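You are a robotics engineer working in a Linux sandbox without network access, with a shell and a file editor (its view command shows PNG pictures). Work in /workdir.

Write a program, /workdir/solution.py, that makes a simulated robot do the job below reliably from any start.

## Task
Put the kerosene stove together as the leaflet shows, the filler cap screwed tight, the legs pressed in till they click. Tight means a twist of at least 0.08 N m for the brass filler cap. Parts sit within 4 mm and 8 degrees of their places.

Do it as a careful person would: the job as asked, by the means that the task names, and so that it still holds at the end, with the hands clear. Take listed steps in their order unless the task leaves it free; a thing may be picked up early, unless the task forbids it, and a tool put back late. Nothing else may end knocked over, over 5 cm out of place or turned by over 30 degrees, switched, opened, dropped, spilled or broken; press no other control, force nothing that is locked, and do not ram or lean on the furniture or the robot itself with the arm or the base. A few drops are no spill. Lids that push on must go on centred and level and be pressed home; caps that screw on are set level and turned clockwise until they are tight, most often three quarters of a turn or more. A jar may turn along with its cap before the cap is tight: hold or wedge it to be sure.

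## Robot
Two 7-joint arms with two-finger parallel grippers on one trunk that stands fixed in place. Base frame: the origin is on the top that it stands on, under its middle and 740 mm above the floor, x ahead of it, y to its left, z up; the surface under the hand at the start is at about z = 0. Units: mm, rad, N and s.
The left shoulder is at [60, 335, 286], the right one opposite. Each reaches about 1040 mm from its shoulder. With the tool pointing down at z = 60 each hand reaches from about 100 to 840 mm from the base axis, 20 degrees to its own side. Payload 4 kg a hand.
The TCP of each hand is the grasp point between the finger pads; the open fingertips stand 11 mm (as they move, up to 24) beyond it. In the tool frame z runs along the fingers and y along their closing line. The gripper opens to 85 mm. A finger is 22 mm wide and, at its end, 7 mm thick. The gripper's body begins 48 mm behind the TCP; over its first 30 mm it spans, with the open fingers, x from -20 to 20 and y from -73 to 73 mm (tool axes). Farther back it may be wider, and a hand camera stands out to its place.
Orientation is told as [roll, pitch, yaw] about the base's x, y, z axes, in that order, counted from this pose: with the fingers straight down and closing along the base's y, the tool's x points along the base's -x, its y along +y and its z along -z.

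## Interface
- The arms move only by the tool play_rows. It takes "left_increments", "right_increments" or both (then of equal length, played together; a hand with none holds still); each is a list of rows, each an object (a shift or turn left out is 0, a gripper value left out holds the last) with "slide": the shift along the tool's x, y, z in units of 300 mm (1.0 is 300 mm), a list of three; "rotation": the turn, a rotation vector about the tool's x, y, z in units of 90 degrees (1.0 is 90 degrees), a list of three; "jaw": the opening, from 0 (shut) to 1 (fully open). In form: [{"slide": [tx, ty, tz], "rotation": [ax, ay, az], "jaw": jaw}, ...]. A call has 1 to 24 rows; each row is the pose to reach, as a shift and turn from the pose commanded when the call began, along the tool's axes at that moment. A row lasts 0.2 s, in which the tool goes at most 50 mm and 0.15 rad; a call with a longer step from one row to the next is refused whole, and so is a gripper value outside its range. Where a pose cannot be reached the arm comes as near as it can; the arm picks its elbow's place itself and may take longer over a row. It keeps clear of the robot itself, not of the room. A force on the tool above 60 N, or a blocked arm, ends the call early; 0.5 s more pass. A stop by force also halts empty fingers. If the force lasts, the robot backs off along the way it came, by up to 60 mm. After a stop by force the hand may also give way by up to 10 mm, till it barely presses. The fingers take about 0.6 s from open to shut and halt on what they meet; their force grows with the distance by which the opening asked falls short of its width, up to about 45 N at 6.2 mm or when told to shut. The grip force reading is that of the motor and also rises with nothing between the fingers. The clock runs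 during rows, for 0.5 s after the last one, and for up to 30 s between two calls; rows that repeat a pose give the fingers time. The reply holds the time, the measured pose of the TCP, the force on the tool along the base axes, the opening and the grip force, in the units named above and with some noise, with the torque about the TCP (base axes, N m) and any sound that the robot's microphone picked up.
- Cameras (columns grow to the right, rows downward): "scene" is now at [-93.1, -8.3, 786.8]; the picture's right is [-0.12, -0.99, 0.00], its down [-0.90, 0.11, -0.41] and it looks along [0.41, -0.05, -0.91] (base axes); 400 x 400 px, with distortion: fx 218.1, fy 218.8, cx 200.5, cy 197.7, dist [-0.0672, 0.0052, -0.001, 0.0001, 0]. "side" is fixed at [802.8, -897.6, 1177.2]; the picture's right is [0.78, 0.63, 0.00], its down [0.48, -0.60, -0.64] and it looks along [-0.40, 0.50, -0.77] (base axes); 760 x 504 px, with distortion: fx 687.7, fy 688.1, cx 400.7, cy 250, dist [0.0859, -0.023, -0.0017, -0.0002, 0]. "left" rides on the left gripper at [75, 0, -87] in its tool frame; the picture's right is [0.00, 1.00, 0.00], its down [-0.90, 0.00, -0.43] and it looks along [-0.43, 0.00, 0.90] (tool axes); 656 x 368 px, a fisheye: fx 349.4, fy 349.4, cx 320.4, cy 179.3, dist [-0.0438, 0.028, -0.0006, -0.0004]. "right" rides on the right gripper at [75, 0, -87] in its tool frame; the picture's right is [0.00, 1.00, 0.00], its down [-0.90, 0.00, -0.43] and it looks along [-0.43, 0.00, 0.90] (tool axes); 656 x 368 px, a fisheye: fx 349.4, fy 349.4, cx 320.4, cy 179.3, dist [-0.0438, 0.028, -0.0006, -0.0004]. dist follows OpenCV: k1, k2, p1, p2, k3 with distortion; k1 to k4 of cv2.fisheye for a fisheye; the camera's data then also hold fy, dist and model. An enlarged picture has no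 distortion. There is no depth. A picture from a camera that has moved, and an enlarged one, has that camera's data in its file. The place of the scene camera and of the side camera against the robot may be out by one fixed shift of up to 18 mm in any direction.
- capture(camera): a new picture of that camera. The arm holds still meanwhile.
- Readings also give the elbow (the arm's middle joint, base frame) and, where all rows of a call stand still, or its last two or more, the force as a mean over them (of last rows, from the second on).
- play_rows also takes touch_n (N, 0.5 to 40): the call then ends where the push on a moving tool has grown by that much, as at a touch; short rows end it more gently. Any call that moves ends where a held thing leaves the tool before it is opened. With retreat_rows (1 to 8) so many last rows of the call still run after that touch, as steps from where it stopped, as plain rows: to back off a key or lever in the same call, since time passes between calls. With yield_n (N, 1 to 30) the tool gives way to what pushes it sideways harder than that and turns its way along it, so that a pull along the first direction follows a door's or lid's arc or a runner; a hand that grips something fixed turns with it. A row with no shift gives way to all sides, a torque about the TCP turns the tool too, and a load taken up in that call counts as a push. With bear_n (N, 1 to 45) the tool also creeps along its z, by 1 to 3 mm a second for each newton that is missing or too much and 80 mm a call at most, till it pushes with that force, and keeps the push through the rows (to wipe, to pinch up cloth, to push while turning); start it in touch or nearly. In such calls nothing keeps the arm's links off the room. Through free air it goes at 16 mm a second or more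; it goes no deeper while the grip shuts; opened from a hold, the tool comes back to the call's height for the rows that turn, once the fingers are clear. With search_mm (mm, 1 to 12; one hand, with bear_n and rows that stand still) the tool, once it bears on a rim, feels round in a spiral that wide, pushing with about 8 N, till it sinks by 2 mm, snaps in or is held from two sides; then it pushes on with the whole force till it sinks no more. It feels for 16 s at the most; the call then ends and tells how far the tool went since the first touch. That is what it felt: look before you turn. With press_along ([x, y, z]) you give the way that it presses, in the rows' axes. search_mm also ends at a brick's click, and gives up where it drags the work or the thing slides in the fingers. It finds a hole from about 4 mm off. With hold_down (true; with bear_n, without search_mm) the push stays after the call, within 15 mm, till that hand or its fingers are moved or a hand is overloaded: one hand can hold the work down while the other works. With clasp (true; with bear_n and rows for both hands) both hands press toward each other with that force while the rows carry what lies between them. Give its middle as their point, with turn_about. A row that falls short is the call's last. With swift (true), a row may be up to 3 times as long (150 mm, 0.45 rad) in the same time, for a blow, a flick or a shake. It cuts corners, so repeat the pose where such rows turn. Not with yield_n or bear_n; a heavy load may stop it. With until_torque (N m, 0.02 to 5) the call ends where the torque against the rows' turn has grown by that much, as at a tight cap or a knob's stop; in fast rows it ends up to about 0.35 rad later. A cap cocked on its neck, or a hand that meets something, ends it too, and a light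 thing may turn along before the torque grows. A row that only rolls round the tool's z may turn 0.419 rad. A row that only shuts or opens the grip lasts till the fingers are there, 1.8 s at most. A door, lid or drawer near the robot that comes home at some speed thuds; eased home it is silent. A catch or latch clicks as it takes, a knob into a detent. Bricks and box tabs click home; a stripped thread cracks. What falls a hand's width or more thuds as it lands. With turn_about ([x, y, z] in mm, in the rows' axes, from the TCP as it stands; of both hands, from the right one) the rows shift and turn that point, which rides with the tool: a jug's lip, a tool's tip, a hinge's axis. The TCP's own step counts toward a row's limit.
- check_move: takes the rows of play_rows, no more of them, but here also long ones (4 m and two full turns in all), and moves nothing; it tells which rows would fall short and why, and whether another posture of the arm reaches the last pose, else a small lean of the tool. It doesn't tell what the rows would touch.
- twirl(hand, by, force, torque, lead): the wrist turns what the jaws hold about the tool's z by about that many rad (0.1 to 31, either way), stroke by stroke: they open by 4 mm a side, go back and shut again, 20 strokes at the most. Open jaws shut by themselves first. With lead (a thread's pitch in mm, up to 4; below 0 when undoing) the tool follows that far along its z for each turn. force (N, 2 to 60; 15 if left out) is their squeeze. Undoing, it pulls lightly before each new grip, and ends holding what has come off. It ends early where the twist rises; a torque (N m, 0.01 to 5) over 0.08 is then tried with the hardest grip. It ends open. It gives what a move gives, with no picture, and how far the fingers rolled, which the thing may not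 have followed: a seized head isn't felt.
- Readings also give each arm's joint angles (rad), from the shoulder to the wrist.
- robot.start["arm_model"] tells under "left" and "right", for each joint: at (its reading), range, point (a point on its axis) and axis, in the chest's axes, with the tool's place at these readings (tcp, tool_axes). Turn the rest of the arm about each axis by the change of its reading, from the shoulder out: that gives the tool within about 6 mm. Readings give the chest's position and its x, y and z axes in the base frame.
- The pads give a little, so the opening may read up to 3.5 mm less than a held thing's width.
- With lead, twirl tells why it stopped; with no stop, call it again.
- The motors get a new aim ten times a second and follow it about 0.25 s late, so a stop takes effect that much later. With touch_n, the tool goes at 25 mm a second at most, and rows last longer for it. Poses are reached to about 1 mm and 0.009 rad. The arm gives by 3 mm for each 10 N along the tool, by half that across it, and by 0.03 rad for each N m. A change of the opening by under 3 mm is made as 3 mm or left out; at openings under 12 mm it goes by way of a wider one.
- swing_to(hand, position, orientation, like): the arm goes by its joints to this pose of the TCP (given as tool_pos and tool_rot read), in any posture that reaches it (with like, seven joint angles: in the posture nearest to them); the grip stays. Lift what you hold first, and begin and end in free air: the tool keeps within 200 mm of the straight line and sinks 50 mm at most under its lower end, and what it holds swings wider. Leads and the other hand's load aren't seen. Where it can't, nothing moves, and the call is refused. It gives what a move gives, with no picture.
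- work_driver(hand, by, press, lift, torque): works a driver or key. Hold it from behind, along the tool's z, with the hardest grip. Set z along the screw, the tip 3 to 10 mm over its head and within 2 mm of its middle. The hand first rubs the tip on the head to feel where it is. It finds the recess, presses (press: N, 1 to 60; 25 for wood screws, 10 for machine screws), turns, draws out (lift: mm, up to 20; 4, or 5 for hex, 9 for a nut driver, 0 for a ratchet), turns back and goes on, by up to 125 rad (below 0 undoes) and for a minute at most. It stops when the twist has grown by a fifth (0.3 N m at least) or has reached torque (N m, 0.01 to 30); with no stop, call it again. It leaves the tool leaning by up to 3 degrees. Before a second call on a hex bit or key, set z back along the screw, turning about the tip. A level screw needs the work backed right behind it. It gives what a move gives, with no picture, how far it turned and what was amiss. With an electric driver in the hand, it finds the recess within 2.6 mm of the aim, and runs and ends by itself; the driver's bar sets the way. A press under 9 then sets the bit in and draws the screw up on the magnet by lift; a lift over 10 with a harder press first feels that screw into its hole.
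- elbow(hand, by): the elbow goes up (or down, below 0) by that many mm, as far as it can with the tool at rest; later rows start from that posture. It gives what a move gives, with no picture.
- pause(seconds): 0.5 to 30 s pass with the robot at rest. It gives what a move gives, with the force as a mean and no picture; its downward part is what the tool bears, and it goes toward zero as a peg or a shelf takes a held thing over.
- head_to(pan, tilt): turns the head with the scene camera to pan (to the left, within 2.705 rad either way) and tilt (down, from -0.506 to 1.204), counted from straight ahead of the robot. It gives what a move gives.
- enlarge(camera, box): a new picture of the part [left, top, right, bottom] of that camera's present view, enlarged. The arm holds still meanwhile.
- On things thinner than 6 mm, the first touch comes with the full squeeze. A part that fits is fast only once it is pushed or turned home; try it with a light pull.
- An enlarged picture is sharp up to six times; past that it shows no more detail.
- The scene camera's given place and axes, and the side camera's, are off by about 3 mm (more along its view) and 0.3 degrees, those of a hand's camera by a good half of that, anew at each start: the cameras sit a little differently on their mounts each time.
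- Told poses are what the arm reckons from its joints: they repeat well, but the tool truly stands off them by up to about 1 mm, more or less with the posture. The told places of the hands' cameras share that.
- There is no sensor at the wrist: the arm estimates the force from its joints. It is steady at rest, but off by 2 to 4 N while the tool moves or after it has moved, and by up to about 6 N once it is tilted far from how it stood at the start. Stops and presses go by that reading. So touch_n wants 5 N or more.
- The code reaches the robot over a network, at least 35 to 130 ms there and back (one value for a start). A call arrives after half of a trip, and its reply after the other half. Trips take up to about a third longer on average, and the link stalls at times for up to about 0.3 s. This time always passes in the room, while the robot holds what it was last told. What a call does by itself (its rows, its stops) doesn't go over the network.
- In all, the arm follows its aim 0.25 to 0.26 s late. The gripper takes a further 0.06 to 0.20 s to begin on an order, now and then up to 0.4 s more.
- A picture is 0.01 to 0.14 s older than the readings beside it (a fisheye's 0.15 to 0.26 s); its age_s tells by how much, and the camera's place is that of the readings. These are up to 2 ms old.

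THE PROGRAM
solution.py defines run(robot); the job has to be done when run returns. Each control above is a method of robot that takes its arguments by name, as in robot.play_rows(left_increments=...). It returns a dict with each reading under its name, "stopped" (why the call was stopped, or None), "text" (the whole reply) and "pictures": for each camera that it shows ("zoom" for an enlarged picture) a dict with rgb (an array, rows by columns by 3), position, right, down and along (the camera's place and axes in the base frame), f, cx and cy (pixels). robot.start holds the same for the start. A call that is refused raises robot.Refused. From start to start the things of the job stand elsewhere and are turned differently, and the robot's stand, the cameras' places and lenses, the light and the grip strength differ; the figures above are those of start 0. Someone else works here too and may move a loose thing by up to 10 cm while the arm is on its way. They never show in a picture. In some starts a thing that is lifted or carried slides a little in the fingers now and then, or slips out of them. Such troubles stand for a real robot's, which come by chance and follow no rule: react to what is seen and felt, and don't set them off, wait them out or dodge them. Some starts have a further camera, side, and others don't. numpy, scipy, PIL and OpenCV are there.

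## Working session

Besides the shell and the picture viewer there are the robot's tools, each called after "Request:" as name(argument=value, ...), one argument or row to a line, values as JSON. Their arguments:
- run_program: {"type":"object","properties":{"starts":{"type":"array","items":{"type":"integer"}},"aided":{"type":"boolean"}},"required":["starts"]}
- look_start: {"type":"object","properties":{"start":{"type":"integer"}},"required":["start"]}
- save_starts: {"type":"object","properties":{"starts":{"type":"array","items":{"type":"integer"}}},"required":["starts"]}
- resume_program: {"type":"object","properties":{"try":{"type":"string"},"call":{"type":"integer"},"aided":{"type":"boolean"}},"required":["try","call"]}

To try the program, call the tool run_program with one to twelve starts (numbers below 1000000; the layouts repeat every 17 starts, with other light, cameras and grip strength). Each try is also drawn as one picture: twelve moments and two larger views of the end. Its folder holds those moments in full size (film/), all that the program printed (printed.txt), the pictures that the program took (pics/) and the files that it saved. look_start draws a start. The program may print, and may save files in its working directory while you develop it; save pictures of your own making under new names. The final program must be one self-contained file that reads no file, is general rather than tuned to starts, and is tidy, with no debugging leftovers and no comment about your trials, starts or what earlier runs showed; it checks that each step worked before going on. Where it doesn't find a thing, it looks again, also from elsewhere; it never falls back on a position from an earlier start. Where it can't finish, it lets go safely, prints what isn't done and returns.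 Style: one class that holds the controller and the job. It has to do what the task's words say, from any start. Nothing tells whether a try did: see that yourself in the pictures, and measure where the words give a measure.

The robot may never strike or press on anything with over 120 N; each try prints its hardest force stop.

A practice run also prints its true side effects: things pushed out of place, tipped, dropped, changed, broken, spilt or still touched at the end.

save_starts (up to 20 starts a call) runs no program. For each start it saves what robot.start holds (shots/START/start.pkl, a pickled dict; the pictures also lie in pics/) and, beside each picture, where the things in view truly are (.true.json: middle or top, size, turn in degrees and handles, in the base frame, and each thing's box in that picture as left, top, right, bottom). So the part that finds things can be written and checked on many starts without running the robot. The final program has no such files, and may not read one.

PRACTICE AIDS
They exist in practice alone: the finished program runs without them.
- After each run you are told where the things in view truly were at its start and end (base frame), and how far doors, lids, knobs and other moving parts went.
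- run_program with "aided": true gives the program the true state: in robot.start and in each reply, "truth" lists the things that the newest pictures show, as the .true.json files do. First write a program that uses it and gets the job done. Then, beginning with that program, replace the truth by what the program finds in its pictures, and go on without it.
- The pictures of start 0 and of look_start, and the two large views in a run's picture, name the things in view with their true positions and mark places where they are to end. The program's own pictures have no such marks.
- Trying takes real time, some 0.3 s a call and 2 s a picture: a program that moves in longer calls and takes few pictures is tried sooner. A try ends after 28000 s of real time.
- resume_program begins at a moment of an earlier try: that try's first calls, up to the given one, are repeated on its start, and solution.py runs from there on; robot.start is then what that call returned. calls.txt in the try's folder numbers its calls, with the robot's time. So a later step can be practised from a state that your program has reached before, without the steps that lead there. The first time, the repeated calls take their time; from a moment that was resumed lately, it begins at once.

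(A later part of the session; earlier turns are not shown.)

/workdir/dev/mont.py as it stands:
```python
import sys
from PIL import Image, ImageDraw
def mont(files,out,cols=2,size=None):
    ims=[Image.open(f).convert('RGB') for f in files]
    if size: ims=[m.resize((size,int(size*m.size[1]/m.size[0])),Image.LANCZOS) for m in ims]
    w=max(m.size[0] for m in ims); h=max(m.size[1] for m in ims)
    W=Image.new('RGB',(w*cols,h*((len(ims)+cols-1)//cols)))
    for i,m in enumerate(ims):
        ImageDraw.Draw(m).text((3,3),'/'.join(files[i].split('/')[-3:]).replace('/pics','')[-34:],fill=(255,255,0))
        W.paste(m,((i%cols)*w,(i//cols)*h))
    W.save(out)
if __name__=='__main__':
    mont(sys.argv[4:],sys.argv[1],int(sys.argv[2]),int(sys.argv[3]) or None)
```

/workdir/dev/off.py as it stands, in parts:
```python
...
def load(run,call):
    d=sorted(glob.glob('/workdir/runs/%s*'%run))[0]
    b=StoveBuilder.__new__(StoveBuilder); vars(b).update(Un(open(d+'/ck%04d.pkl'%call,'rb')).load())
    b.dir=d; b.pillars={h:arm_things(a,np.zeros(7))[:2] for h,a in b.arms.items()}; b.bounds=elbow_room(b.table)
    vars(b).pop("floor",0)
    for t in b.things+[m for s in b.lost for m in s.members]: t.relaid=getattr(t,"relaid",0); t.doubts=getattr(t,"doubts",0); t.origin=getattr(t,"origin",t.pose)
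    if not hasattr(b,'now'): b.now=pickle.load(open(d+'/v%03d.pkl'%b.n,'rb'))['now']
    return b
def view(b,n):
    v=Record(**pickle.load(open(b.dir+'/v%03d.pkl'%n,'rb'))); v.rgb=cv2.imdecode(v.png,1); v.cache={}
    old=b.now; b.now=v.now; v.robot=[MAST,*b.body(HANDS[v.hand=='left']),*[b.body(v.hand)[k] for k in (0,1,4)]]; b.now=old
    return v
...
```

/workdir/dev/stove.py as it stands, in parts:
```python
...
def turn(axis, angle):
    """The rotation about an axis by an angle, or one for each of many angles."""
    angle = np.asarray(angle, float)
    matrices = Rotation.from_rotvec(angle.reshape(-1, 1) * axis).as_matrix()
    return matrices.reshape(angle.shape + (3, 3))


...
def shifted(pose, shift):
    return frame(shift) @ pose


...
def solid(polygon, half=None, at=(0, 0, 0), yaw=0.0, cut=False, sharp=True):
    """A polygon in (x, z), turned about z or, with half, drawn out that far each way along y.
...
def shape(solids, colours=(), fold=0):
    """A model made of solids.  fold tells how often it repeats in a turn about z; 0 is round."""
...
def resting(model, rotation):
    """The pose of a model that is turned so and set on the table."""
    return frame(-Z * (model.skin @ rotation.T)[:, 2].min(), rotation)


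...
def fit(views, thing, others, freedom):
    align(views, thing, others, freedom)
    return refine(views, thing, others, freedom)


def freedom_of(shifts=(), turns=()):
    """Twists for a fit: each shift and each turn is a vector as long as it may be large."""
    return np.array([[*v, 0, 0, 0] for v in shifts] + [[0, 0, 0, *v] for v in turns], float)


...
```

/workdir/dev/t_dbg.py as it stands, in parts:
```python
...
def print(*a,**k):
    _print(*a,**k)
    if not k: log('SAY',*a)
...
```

```bash
cd /workdir/dev; cat t_dbg.py | cut -c1-220; sed -n 246,274p src/f_parts.py
```

```text
import pickle, time, traceback, base64, zlib
np.set_printoptions(precision=2,suppress=True,linewidth=200)
LOG=open('log.txt','w')
def log(*a): print(*a,file=LOG,flush=True)
_print=print
def print(*a,**k):
    _print(*a,**k)
    if not k: log('SAY',*a)
def P(T): return '%s %s'%(T[:3,3].round(2),(Rotation.from_matrix(T[:3,:3]).as_rotvec()/DEG).round(2))
KIND={id(m):k for k,m in MODELS.items()}
_search=search; QUIET=[0]
def search(sought,*a,**k):
    QUIET[0]+=1; r=_search(sought,*a,**k); QUIET[0]-=1
    if r and r[0].merit>0.05: log('search',sought.kind,'ZOOM' if a[0][0].fisheye is None else '',[(round(float(t.merit),2),round(float(t.support),2),round(float(t.shown),2),carried(t.pose,t.model.centre).round().tolist()
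    return r
def draw(views,thing,others):
    for v in views:
        if not hasattr(v,'shown'): v.shown=v.rgb.copy()
        pts,_=visible_outline(v,thing,others,7)
        for u in project(v,carried(thing.pose,pts)): cv2.circle(v.shown,(int(round(u[0])),int(round(u[1]))),1,(255,0,0) if 'green' in thing.model.colours else (0,255,255),-1)
        cv2.imwrite('o%03d.jpg'%v.n,v.shown[...,::-1])
_anywhere=search_anywhere
def search_anywhere(model,views,known,*a,**k):
    t=time.process_time(); QUIET[0]+=1; r=_anywhere(model,views,known,*a,**k); QUIET[0]-=1
    log('ANYWHERE',KIND.get(id(model)),[v.n for v in views],'merit %.2f'%r.merit,middle(r),'axis',r.pose[:3,2],'%.1fs'%(time.process_time()-t)); draw(views,r,known)
    return r
_fit=fit
def fit(views,thing,others,freedom):
    a=thing.pose; s=_fit(views,thing,others,freedom)
    if not QUIET[0]:
        c=thing.model.centre*(1,1,0) if id(thing.model) in KIND else thing.model.centre
        log('  fit',KIND.get(id(thing.model)),[v.n for v in views],'s=%.2f'%s,'at',carried(thing.pose,c),'moved',carried(thing.pose,c)-carried(a,c),(Rotation.from_matrix(thing.pose[:3,:3]@a[:3,:3].T).as_rotvec()/DEG).rou
        draw(views,thing,others)
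    return s
class Dbg(StoveBuilder):
    n=0; calls=0
    def act(self,control,**a):
        before=self.now
        try: return super().act(control,**a)
        finally:
            r=self.now; self.calls+=r is not before
            if r is before: log('REFUSED',control,a if control=='swing_to' else '')
            h=a.get('hand') or next((h for h in HANDS if h+'_increments' in a),None) or (control=='pause' and next((h for h in HANDS if self.held[h]),None))
            if h:
                extra=[l for l in r['text'].split('\n') if not l.startswith(('clock','left_','right_','chest','head','left joints','right joints','truth'))]
                log('  #%d %.1f %s %s'%(self.calls,r['clock'],control[:5],h[0]),r[h+'_tool_pos'],r[h+'_tool_rot'],'F',r[h+'_ft_force'],'w',r[h+'_gripper_width'],{k:v for k,v in a.items() if k not in('hand','position','or
    def view(self,hand,points=None):
        v=super().view(hand,points); self.n+=1; self.calls+=1; v.n=self.n
        slim=lambda ts:[(t.kind,t.pose) for t in ts]
        d={k:x for k,x in vars(v).items() if k not in('cache','robot','rgb')}
        d.update(hand=hand,now={k:x for k,x in self.now.items() if k not in('pictures','text')},things=slim(self.things),png=cv2.imencode('.png',v.rgb)[1],table=self.table)
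        pickle.dump(d,open('v%03d.pkl'%self.n,'wb')); log('  view',self.n,hand,'zoom %.1f'%(v.f/349.4))
        return v
    def truth(self,hand,part):
        if 'truth' not in self.robot.start: return
        r=self.robot.capture(camera=hand); self.calls+=1
        ts=sorted(r.get('truth',[]),key=lambda t:np.linalg.norm(np.array(t['centre'])-middle(part)))
        log('TRUTH',[(t['name'],t['centre'],t['yaw'],t['tilt']) for t in ts[:1]],'mine',middle(part))
    def confirm(self,hand,part,seat):
        log('RELEASED',part.kind,P(part.pose))
        try: super().confirm(hand,part,seat)
        finally: self.truth(hand,part)
    def work(self,step):
        self.checkpoint('step %d %s try %d'%([s is step for s in self.steps].index(True),step.kind,step.tries))
        super().work(step)
    def survey(self):
        if not self.things: super().survey()
        log('FOUND',[(t.kind,t.pose[:3,3].round().tolist()) for t in self.things],'LOST',[s.kind for s in self.lost])
    def plan(self,part,*a):
        t=time.process_time(); p=super().plan(part,*a)
        log('PLAN',part.kind,middle(part),len(a[1]),p and (p.hand,round(float(p.cost),1),([g is p.grip for g in GRIPS[part.kind]]+[True]).index(True),len(a[0]),'tilts',round(angle_between(p.take.tool[:3,2],-Z)/DEG),round
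    def checkpoint(self,name):
        class Pk(pickle.Pickler):
            def persistent_id(s,o): return KIND.get(id(o))
        d={k:x for k,x in vars(self).items() if k not in('robot','now')}; d['now']={k:x for k,x in self.now.items() if k not in('pictures','text')}
        d['lenses']={h:{**l,'rgb':np.zeros((368,656,0),np.uint8)} for h,l in self.lenses.items()}
        with open('ck%04d.pkl'%self.calls,'wb') as f: Pk(f).dump(d)
        log('CHECKPOINT',self.calls,name,'clock',self.now['clock'])
def builder(robot,cls=Dbg):
    if 'STATE' not in globals(): return cls(robot)
    import io
    class Un(pickle.Unpickler):
        def persistent_load(s,k): return MODELS[k]
    b=cls.__new__(cls); vars(b).update(Un(io.BytesIO(zlib.decompress(base64.b64decode(STATE)))).load()); b.robot=robot; b.now=robot.start
    return b
        tilts = [0.04 * X, 0.04 * Y] if bases[0].kind == "ring" else []
        for size in (1, 3):
            seen = group(bases)
            freedom = freedom_of([size * shift * X, size * shift * Y, 1.5 * Z], [size * shift * 0.004 * Z, *tilts])
            if fit([view], seen, [*self.standing(*bases), *others], freedom) > 0.3:
                change, pivot = seen.pose @ inverse(bases[0].pose), middle(seen)
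                twist = np.append(carried(change, pivot) - pivot, Rotation.from_matrix(change[:3, :3]).as_rotvec())
                for thing in self.stove():
                    thing.pose = twisted(thing.pose, twist * (1, 1, 0, 0, 0, 1), pivot)
                return change
        return self.doubt(bases[0])

    def aim(self, hand, bases, entry):
        """Look at the held part and at the things that take it.  Gives their move since they were last seen."""
        part = self.held[hand]
        mouth = carried(entry, sole(part.model))
        view = self.view(hand, np.vstack([self.around(part, 15), *(mouth + 35 * way for way in (X, -X, Y, -Y))]))
        if not self.see_in_hand(hand, view):
            raise RuntimeError(f"the {part.kind} does not sit in the hand as it did")
        return self.shift_stove(view, bases, 4, part)

    def hover(self, hand, pose, tolerance=2.0):
        """Move the held part straight to a pose."""
        part = self.held[hand]
        self.reach(hand, pose @ inverse(part.in_hand), tolerance, part.in_hand[:3, 3])

    def as_held(self, hand, targets, costs=0.0):
        """The target, and its turn, at which the held part can best be put as it now sits in the fingers."""
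        part = self.held[hand]
```

```bash
cd /workdir/runs/028_start21; grep -n -v "^  " log.txt | cut -c1-200 | sed -n 40,110p
```

```text
112:search spreader ZOOM [(0.54, 0.82, 1.0, [462.0, 556.0, 12.0]), (0.54, 0.82, 1.0, [462.0, 556.0, 12.0]), (0.54, 0.82, 1.0, [462.0, 556.0, 12.0])]
113:search cap  [(0.08, 0.23, 1.0, [746.0, 75.0, 9.0])]
114:search cap  [(0.48, 0.8, 1.0, [241.0, 465.0, 9.0]), (0.11, 0.3, 1.0, [233.0, 463.0, 9.0])]
115:search cap  [(0.08, 0.21, 1.0, [-95.0, -526.0, 9.0]), (0.06, 0.16, 1.0, [-116.0, -524.0, 9.0]), (0.05, 0.19, 1.0, [-108.0, -516.0, 9.0])]
116:search cap  [(0.47, 0.79, 1.0, [237.0, 464.0, 9.0]), (0.45, 0.77, 1.0, [234.0, 458.0, 9.0]), (0.24, 0.38, 1.0, [-122.0, -300.0, 9.0])]
117:search cap  [(0.55, 0.8, 1.0, [236.0, 466.0, 9.0]), (0.13, 0.24, 1.0, [-118.0, -30.0, 9.0]), (0.1, 0.22, 1.0, [-115.0, -15.0, 9.0])]
118:search cap  [(0.06, 0.15, 0.83, [194.0, -521.0, 9.0]), (0.06, 0.15, 0.63, [187.0, -524.0, 9.0]), (0.04, 0.09, 0.98, [213.0, -510.0, 9.0])]
121:search cap ZOOM [(0.58, 0.78, 1.0, [239.0, 463.0, 9.0]), (0.58, 0.78, 1.0, [239.0, 463.0, 9.0]), (0.58, 0.78, 1.0, [239.0, 463.0, 9.0])]
122:search rest  [(0.47, 0.62, 1.0, [138.0, -14.0, 15.0]), (0.47, 0.63, 1.0, [139.0, -13.0, 15.0]), (0.18, 0.32, 1.0, [120.0, -15.0, 15.0])]
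123:search rest  [(0.15, 0.26, 0.58, [452.0, 719.0, 15.0]), (0.12, 0.2, 0.57, [459.0, 719.0, 15.0]), (0.09, 0.17, 0.78, [420.0, 718.0, 15.0])]
124:search rest  [(0.2, 0.31, 1.0, [316.0, -527.0, 15.0]), (0.19, 0.36, 0.57, [364.0, 9.0, 15.0]), (0.11, 0.19, 1.0, [304.0, -519.0, 15.0])]
125:search rest  [(0.4, 0.6, 0.95, [136.0, -19.0, 15.0]), (0.27, 0.45, 0.83, [133.0, -11.0, 15.0]), (0.19, 0.35, 1.0, [129.0, -29.0, 15.0])]
126:search rest  [(0.48, 0.68, 0.98, [155.0, -237.0, 15.0]), (0.46, 0.61, 1.0, [54.0, -218.0, 15.0]), (0.43, 0.71, 1.0, [134.0, -16.0, 15.0])]
127:search rest  [(0.07, 0.15, 1.0, [172.0, 719.0, 15.0]), (0.06, 0.14, 1.0, [34.0, 718.0, 15.0]), (0.06, 0.13, 1.0, [169.0, 725.0, 15.0])]
128:search rest  [(0.12, 0.29, 0.57, [553.0, 437.0, 15.0]), (0.11, 0.22, 0.92, [285.0, -515.0, 15.0])]
129:search rest  [(0.41, 0.59, 1.0, [135.0, -17.0, 15.0]), (0.28, 0.43, 1.0, [129.0, -16.0, 15.0]), (0.23, 0.37, 1.0, [136.0, -16.0, 15.0])]
130:search rest  [(0.24, 0.53, 0.73, [657.0, 724.0, 15.0]), (0.22, 0.46, 1.0, [560.0, 724.0, 15.0]), (0.21, 0.54, 0.88, [637.0, 724.0, 15.0])]
134:search rest ZOOM [(0.54, 0.75, 1.0, [165.0, -248.0, 15.0]), (0.19, 0.27, 1.0, [165.0, -247.0, 15.0]), (0.18, 0.3, 1.0, [160.0, -244.0, 15.0])]
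135:search rest  [(0.47, 0.62, 1.0, [138.0, -14.0, 15.0]), (0.47, 0.63, 1.0, [139.0, -13.0, 15.0]), (0.18, 0.32, 1.0, [120.0, -15.0, 15.0])]
136:search rest  [(0.15, 0.26, 0.58, [452.0, 719.0, 15.0]), (0.12, 0.2, 0.57, [459.0, 719.0, 15.0]), (0.09, 0.17, 0.78, [420.0, 718.0, 15.0])]
137:search rest  [(0.2, 0.31, 1.0, [316.0, -527.0, 15.0]), (0.19, 0.36, 0.57, [364.0, 9.0, 15.0]), (0.11, 0.19, 1.0, [304.0, -519.0, 15.0])]
138:search rest  [(0.4, 0.6, 0.95, [136.0, -19.0, 15.0]), (0.27, 0.45, 0.83, [133.0, -11.0, 15.0]), (0.19, 0.35, 1.0, [129.0, -29.0, 15.0])]
139:search rest  [(0.46, 0.61, 1.0, [54.0, -218.0, 15.0]), (0.43, 0.71, 1.0, [134.0, -16.0, 15.0]), (0.19, 0.32, 1.0, [56.0, -219.0, 15.0])]
140:search rest  [(0.07, 0.15, 1.0, [172.0, 719.0, 15.0]), (0.06, 0.14, 1.0, [34.0, 718.0, 15.0]), (0.06, 0.13, 1.0, [169.0, 725.0, 15.0])]
141:search rest  [(0.12, 0.29, 0.57, [553.0, 437.0, 15.0]), (0.11, 0.22, 0.92, [285.0, -515.0, 15.0])]
142:search rest  [(0.41, 0.59, 1.0, [135.0, -17.0, 15.0]), (0.28, 0.43, 1.0, [129.0, -16.0, 15.0]), (0.23, 0.37, 1.0, [136.0, -16.0, 15.0])]
143:search rest  [(0.24, 0.53, 0.73, [657.0, 724.0, 15.0]), (0.22, 0.46, 1.0, [560.0, 724.0, 15.0]), (0.21, 0.54, 0.88, [637.0, 724.0, 15.0])]
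146:search rest ZOOM [(0.54, 0.74, 1.0, [135.0, -16.0, 15.0]), (0.53, 0.74, 1.0, [135.0, -16.0, 15.0]), (0.53, 0.73, 1.0, [135.0, -16.0, 15.0])]
147:search rest  [(0.12, 0.31, 0.67, [111.0, 97.0, 15.0]), (0.06, 0.14, 0.62, [62.0, -23.0, 15.0])]
148:search rest  [(0.15, 0.26, 0.58, [452.0, 719.0, 15.0]), (0.12, 0.2, 0.57, [459.0, 719.0, 15.0]), (0.09, 0.17, 0.78, [420.0, 718.0, 15.0])]
149:search rest  [(0.2, 0.31, 1.0, [316.0, -527.0, 15.0]), (0.19, 0.36, 0.57, [364.0, 9.0, 15.0]), (0.11, 0.19, 1.0, [304.0, -519.0, 15.0])]
150:search rest  [(0.1, 0.21, 1.0, [608.0, -525.0, 15.0]), (0.1, 0.16, 1.0, [590.0, -520.0, 15.0]), (0.07, 0.14, 1.0, [682.0, -518.0, 15.0])]
151:search rest  [(0.46, 0.61, 1.0, [54.0, -218.0, 15.0]), (0.19, 0.32, 1.0, [56.0, -219.0, 15.0])]
152:search rest  [(0.07, 0.15, 1.0, [172.0, 719.0, 15.0]), (0.06, 0.14, 1.0, [34.0, 718.0, 15.0]), (0.06, 0.13, 1.0, [169.0, 725.0, 15.0])]
153:search rest  [(0.12, 0.29, 0.57, [553.0, 437.0, 15.0]), (0.11, 0.22, 0.92, [285.0, -515.0, 15.0])]
154:search rest  [(0.12, 0.36, 0.72, [190.0, 188.0, 15.0]), (0.02, 0.06, 0.83, [-119.0, 340.0, 15.0])]
155:search rest  [(0.24, 0.53, 0.73, [657.0, 724.0, 15.0]), (0.22, 0.46, 1.0, [560.0, 724.0, 15.0]), (0.21, 0.54, 0.88, [637.0, 724.0, 15.0])]
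158:search rest ZOOM [(0.49, 0.7, 1.0, [55.0, -219.0, 15.0]), (0.49, 0.7, 1.0, [55.0, -219.0, 15.0]), (0.2, 0.31, 1.0, [49.0, -223.0, 15.0])]
159:FOUND [('leaflet', [612.0, -176.0, 0.0]), ('leg block', [242.0, -141.0, 0.0]), ('leg', [232.0, -185.0, 6.0]), ('leg', [242.0, -141.0, 6.0]), ('leg', [252.0, -97.0, 6.0]), ('tank', [292.0, 98.0, -0
160:CHECKPOINT 102 step 0 cap try 1 clock 253.8
161:PLAN cap [239.48 463.35   9.  ] 1 ('left', 4.6, 8, 31, 'tilts', 15, 15) 0.8s
175:SAY the cap slipped out of the left hand
178:CHECKPOINT 117 step 0 cap try 2 clock 287.2
181:search cap  [(0.19, 0.61, 1.0, [278.0, 555.0, 9.0]), (0.13, 0.43, 1.0, [278.0, 555.0, 9.0]), (0.11, 0.3, 1.0, [278.0, 556.0, 13.0])]
184:search cap ZOOM [(0.63, 0.84, 1.0, [279.0, 556.0, 9.0]), (0.63, 0.84, 1.0, [279.0, 556.0, 9.0]), (0.62, 0.84, 1.0, [279.0, 556.0, 9.0])]
185:PLAN cap [278.72 555.5    9.  ] 1 ('left', 3.3, 7, 31, 'tilts', 0, 0) 1.0s
362:SAY the cap does not go in
376:CHECKPOINT 278 step 0 cap try 3 clock 698.5
377:PLAN cap [469.62 192.19   9.  ] 1 ('right', 1.5, 7, 31, 'tilts', 0, 0) 0.7s
569:SAY the cap does not go in
583:CHECKPOINT 448 step 0 cap try 4 clock 1119.2
584:PLAN cap [469.62 192.19   9.  ] 1 ('right', 1.9, 7, 31, 'tilts', 0, 0) 0.9s
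752:SAY the cap does not go in
767:CHECKPOINT 595 step 0 cap try 5 clock 1508.1
768:PLAN cap [469.62 192.19   9.  ] 1 ('right', 2.9, 7, 31, 'tilts', 0, 0) 0.8s
935:SAY the cap does not go in
949:CHECKPOINT 740 step 0 cap try 6 clock 1897.2
950:PLAN cap [469.62 192.19   9.  ] 1 ('left', 4.1, 7, 31, 'tilts', 0, 0) 2.7s
1124:SAY the cap does not go in
1138:CHECKPOINT 892 step 0 cap try 7 clock 2299.6
1139:PLAN cap [469.62 192.19   9.  ] 1 ('right', 4.7, 7, 31, 'tilts', 0, 0) 3.3s
1330:SAY the cap does not go in
1344:CHECKPOINT 1061 step 0 cap try 8 clock 2728.5
1345:PLAN cap [469.62 192.19   9.  ] 1 ('right', 4.9, 7, 31, 'tilts', 0, 0) 3.0s
1518:SAY the cap does not go in
1532:CHECKPOINT 1212 step 0 cap try 9 clock 3132.1
1533:PLAN cap [469.62 192.19   9.  ] 1 ('left', 5.3, 7, 31, 'tilts', 0, 0) 5.2s
1695:SAY the cap does not go in
1709:CHECKPOINT 1352 step 0 cap try 10 clock 3526.5
1710:PLAN cap [469.62 192.19   9.  ] 1 ('left', 6.6, 7, 31, 'tilts', 0, 0) 4.8s
1898:SAY the cap does not go in
```

```bash
cd /workdir/runs/028_start21; sed -n 160,215p log.txt | cut -c1-260; cd /workdir/dev; cat > x10.py <<'E'
from off import *
b=load('028_start21',278)
ims=[]
for n in range(26,36):
    v=view(b,n)
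    ts=[t for t in v.now.get('truth',[]) if 'cap' in t['name']]
    print(n,v.hand,v.rgb.shape,[(t['centre'],t['yaw'],t['tilt']) for t in ts])
    cv2.imwrite('/tmp/v%d.png'%n,v.rgb[...,::-1])
E
python3 x10.py
```

```text
CHECKPOINT 102 step 0 cap try 1 clock 253.8
PLAN cap [239.48 463.35   9.  ] 1 ('left', 4.6, 8, 31, 'tilts', 15, 15) 0.8s
  #103 259.1 swing r [253.7, -134.1, 269.9] [-0.005, -0.174, -2.356] F [-0.6, -0.6, -0.4] w 85.1  [0.798, 0.103, 0.019, 1.894, -0.007, 1.321, 0.009] 
  #104 261.9 swing r [400.5, -335.7, 390.6] [-0.002, -0.003, -3.14] F [-1.2, -1.6, -0.3] w 85.1  [-0.002, 0.065, 0.023, 1.524, -0.003, 1.557, 0.026] 
  #105 263.4 play_ l [230.0, 629.4, 391.1] [0.002, 0.0, 1.571] F [0.1, 1.1, -2.0] w 38.8   
  #106 271.9 swing l [262.4, 486.7, 136.5] [0.003, -0.26, -2.358] F [-0.8, 2.3, -0.8] w 38.8  [-0.677, 0.339, 0.023, 2.135, -0.04, 0.927, -0.056] 
  view 28 left zoom 3.0
  fit cap [28] s=0.60 at [239.76 463.03  -0.17] moved [ 0.28 -0.32 -0.17] [0. 0. 0.]
  #109 274.6 play_ l [246.8, 470.1, 51.6] [0.003, -0.26, -2.358] F [0.1, 2.8, -3.6] w 38.8   
  view 29 left zoom 1.9
  fit cap [28, 29] s=0.57 at [239.56 462.68  -0.6 ] moved [-0.21 -0.35 -0.42] [0. 0. 0.]
  #112 277.9 play_ l [242.3, 466.1, 28.9] [0.003, -0.26, -2.358] F [0.1, 3.1, -0.9] w 38.8 {'touch_n': 9}  
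  #113 279.3 play_ l [242.4, 466.1, 29.2] [0.003, -0.26, -2.358] F [0.4, 2.9, -0.4] w 26.8   
  #114 281.8 play_ l [242.9, 466.4, 74.6] [0.003, -0.26, -2.358] F [-1.8, 2.1, -2.0] w 26.8 {'touch_n': 20}  
  #115 282.9 play_ l [243.0, 466.5, 134.7] [0.0, -0.257, -2.358] F [1.2, 3.6, -1.9] w 0.0   stopped in row 2 (left hand): the held thing left the tool; the commanded pose is now the measured one
SAY the cap slipped out of the left hand
  #116 284.1 play_ l [243.1, 466.6, 134.7] [0.0, -0.257, -2.358] F [0.8, 3.5, -2.5] w 6.1   
  #117 287.2 play_ l [242.8, 466.0, 195.4] [0.0, -0.257, -2.358] F [-0.4, 1.6, -1.2] w 6.1 {'touch_n': 15}  
CHECKPOINT 117 step 0 cap try 2 clock 287.2
  #118 290.1 swing l [190.0, 450.4, 370.8] [0.0, 0.351, -2.616] F [-0.1, 1.0, -2.2] w 6.1  [-1.035, -0.597, 0.01, 2.08, -0.169, 1.353, 0.529] 
  view 30 left zoom 1.0
search cap  [(0.19, 0.61, 1.0, [278.0, 555.0, 9.0]), (0.13, 0.43, 1.0, [278.0, 555.0, 9.0]), (0.11, 0.3, 1.0, [278.0, 556.0, 13.0])]
  #121 298.3 swing l [252.6, 599.2, 160.4] [0.004, 0.345, 2.094] F [-1.1, 1.1, -0.6] w 6.1  [-1.21, 0.401, -0.01, 1.951, -0.305, 1.033, 2.438] 
  view 31 left zoom 3.4
search cap ZOOM [(0.63, 0.84, 1.0, [279.0, 556.0, 9.0]), (0.63, 0.84, 1.0, [279.0, 556.0, 9.0]), (0.62, 0.84, 1.0, [279.0, 556.0, 9.0])]
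PLAN cap [278.72 555.5    9.  ] 1 ('left', 3.3, 7, 31, 'tilts', 0, 0) 1.0s
  #124 302.9 play_ l [252.6, 599.2, 160.6] [0.004, 0.345, 2.094] F [-1.2, 1.0, -0.6] w 38.8   
  #125 304.9 swing l [279.1, 555.9, 139.5] [-0.005, 0.0, 1.573] F [0.5, 1.7, -0.8] w 38.8  [-0.799, 0.272, 0.012, 2.178, -0.01, 0.689, 2.388] 
  view 32 left zoom 3.0
  fit cap [32] s=0.63 at [279.19 554.68   0.22] moved [ 0.47 -0.83  0.22] [0. 0. 0.]
  #128 307.7 play_ l [278.6, 554.3, 50.9] [-0.004, 0.002, 1.573] F [-1.2, 2.3, -1.3] w 38.8   
  view 33 left zoom 1.9
  fit cap [32, 33] s=0.67 at [279.21 554.54   0.51] moved [ 0.02 -0.14  0.29] [0. 0. 0.]
  #131 310.9 play_ l [278.9, 554.7, 30.0] [-0.004, 0.002, 1.573] F [-0.1, 1.6, -1.8] w 38.8 {'touch_n': 9}  
  #132 312.4 play_ l [279.0, 554.8, 30.1] [-0.004, 0.002, 1.573] F [-0.1, 1.8, -1.7] w 25.3   
  #133 314.9 play_ l [278.9, 554.2, 75.1] [-0.005, 0.002, 1.573] F [-1.7, 2.4, -2.3] w 25.3 {'touch_n': 20}  
  #134 316.1 play_ l [279.0, 553.8, 135.3] [0.0, -0.002, 1.572] F [0.0, 1.1, -2.9] w 25.3   
  #135 319.1 swing l [356.2, 301.5, 135.2] [-0.004, 0.0, 0.659] F [0.6, 2.5, -1.7] w 25.3  [0.031, 0.253, -0.066, 2.231, 0.023, 0.656, 2.368] 
  #136 322.2 swing l [216.2, 94.6, 134.6] [-0.003, 0.002, -0.256] F [-1.1, 2.4, -3.5] w 25.3  [0.918, 0.227, -0.068, 2.272, 0.019, 0.642, 2.4] 
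  #137 323.5 play_ l [216.3, 95.0, 117.4] [-0.003, 0.002, -0.256] F [0.0, 2.6, -0.7] w 25.3 {'touch_n': 14}  
  #138 324.6 pause l [216.3, 95.1, 117.5] [-0.003, 0.002, -0.256] F [0.0, 2.7, -0.7] w 25.3   
  view 34 left zoom 1.7
  fit cap [34] s=0.69 at [217.75  94.01  86.98] moved [ 1.73 -1.07 -0.94] [-0.01 -0.99  0.  ]
  fit tank [34] s=0.67 at [293.03  98.05  -0.07] moved [ 0.74  0.23 -0.  ] [-0.   -0.   -0.03]
  #140 326.3 play_ l [205.5, 99.1, 117.2] [-0.002, 0.018, -0.256] F [1.6, 2.4, -1.1] w 25.3 {'touch_n': 14}  
  #141 327.8 play_ l [206.2, 98.5, 95.4] [-0.002, 0.018, -0.256] F [-2.1, 2.0, -1.2] w 25.3 {'touch_n': 14}  
  #142 329.8 play_ l [206.3, 98.3, 92.3] [-0.002, 0.018, -0.256] F [-1.1, 1.2, 0.4] w 25.3 {'touch_n': 7}  stopped in row 7 (left hand): the force on the tool changed by as much as was asked; the commanded pose now lies on the row's line, as far along as the t
  #143 331.3 play_ l [206.3, 98.2, 92.3] [-0.002, 0.018, -0.256] F [-1.0, 1.2, 0.0] w 25.3 {'touch_n': 8}  stopped in row 5 (left hand): the force on the tool changed by as much as was asked; the commanded pose now lies on the row's line, as far along as the t
  #144 348.4 play_ l [205.0, 100.2, 92.3] [-0.011, 0.019, -0.279] F [-2.8, -0.6, 5.5] w 25.3 {'bear_n': 9, 'press_along': [-0.01799902801574628, 0.0019996746756308333, 0.9998360046986107], 'search_mm': 3.5}  the left tool went since the first touch: [-1.3, 1.9
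  #145 351.1 play_ l [205.9, 101.1, 92.4] [-0.009, 0.019, -0.258] F [-1.9, 1.4, 2.2] w 25.3 {'bear_n': 2, 'press_along': [-0.018998856853967315, 0.01099779276777796, 0.9997590169598268]}  
  #146 352.1 play_ l [205.0, 102.8, 107.4] [-0.006, 0.02, -0.258] F [-1.1, 1.0, -2.1] w 25.3   
  #147 353.4 swing l [215.4, 96.4, 132.5] [-0.005, 0.023, -0.258] F [-0.7, 2.1, -2.6] w 25.3  [0.911, 0.237, -0.058, 2.269, -0.007, 0.649, 2.438] 
  #148 354.6 pause l [215.6, 96.3, 132.6] [-0.005, 0.021, -0.258] F [-0.7, 2.1, -2.7] w 25.3   
  view 35 left zoom 1.8
  fit cap [35] s=0.68 at [216.34  95.19 102.23] moved [ 1.57 -1.18 -0.79] [-0.24 -0.95  0.01]
  fit cap [35] s=0.69 at [216.41  95.19 102.21] moved [-0.06 -0.11  0.16] [-0.2  -0.27  0.  ]
26 right (512, 512, 3) [([239.0, 463.0, 9.0], -159.0, 0)]
27 right (495, 495, 3) [([239.0, 463.0, 9.0], -159.0, 0)]
28 left (309, 309, 3) [([239.0, 463.0, 9.0], -159.0, 0)]
29 left (199, 199, 3) [([239.0, 463.0, 9.0], -159.0, 0)]
30 left (368, 656, 3) [([279.0, 555.0, 9.0], 109.0, 180)]
31 left (368, 368, 3) [([279.0, 555.0, 9.0], 109.0, 180)]
32 left (308, 308, 3) [([279.0, 555.0, 9.0], 109.0, 180)]
33 left (220, 220, 3) [([279.0, 555.0, 9.0], 109.0, 180)]
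34 left (474, 474, 3) [([216.0, 95.0, 96.0], 9.0, 180)]
35 left (487, 487, 3) [([215.0, 96.0, 111.0], 9.0, 179)]
```

```bash
cd /workdir/dev; python3 mont.py /tmp/m.png 3 450 /tmp/v28.png /tmp/v29.png /tmp/v31.png /tmp/v32.png /tmp/v33.png /tmp/v34.png
```

```text
(no output)
```

View /tmp/m.png

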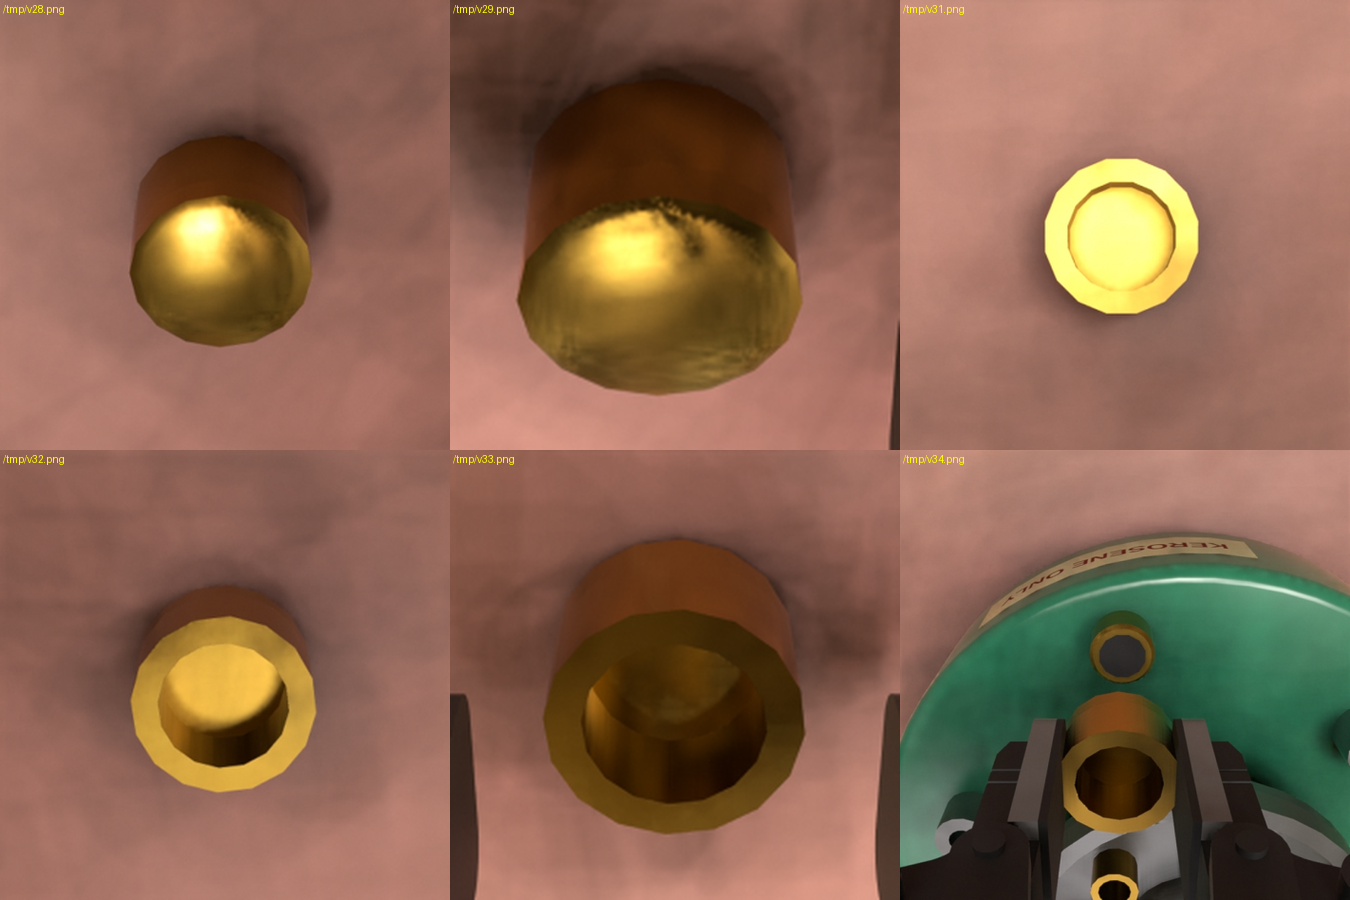

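```bash
cd /workdir/dev; cat > x10.py <<'E'
from off import *
b=load('028_start21',278)
vs={n:view(b,n) for n in (28,29,31,32,33)}
def cap(r,d,R=13.25): return shape([solid([(0, d), (r, d), (r, 0), (R, 0), (R, 18), (0, 18)])], ("yellow",))
for r in (8.9,9.1,9.3,9.5,9.7):
  for d in (10,12,13,14,15,16):
    m=cap(r,d); out=[]
    for n in (31,32,33):
        t=Record(model=m,pose=shifted(resting(m,turn(Y,np.pi)),(279,555,0)))
        out.append(fit([vs[n]],t,[],freedom_of([3*X,3*Y,2*Z])))
    print(r,d,np.round(out,2))
E
python3 x10.py
```

```text
8.9 10 [0.57 0.45 0.47]
8.9 12 [0.54 0.46 0.49]
8.9 13 [0.52 0.45 0.47]
8.9 14 [0.51 0.45 0.47]
8.9 15 [0.5  0.45 0.48]
8.9 16 [0.5  0.47 0.49]
9.1 10 [0.61 0.55 0.53]
9.1 12 [0.59 0.57 0.57]
9.1 13 [0.56 0.56 0.53]
9.1 14 [0.53 0.55 0.53]
9.1 15 [0.52 0.55 0.54]
9.1 16 [0.5  0.56 0.55]
9.3 10 [0.75 0.63 0.59]
9.3 12 [0.76 0.66 0.63]
9.3 13 [0.75 0.65 0.61]
9.3 14 [0.75 0.64 0.61]
9.3 15 [0.74 0.64 0.61]
9.3 16 [0.72 0.63 0.62]
9.5 10 [0.7  0.6  0.59]
9.5 12 [0.73 0.63 0.62]
9.5 13 [0.74 0.64 0.63]
9.5 14 [0.75 0.63 0.6 ]
9.5 15 [0.75 0.62 0.61]
9.5 16 [0.75 0.62 0.62]
9.7 10 [0.59 0.5  0.53]
9.7 12 [0.56 0.5  0.55]
9.7 13 [0.56 0.52 0.57]
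9.7 14 [0.58 0.53 0.54]
9.7 15 [0.6  0.53 0.54]
9.7 16 [0.61 0.52 0.55]
```

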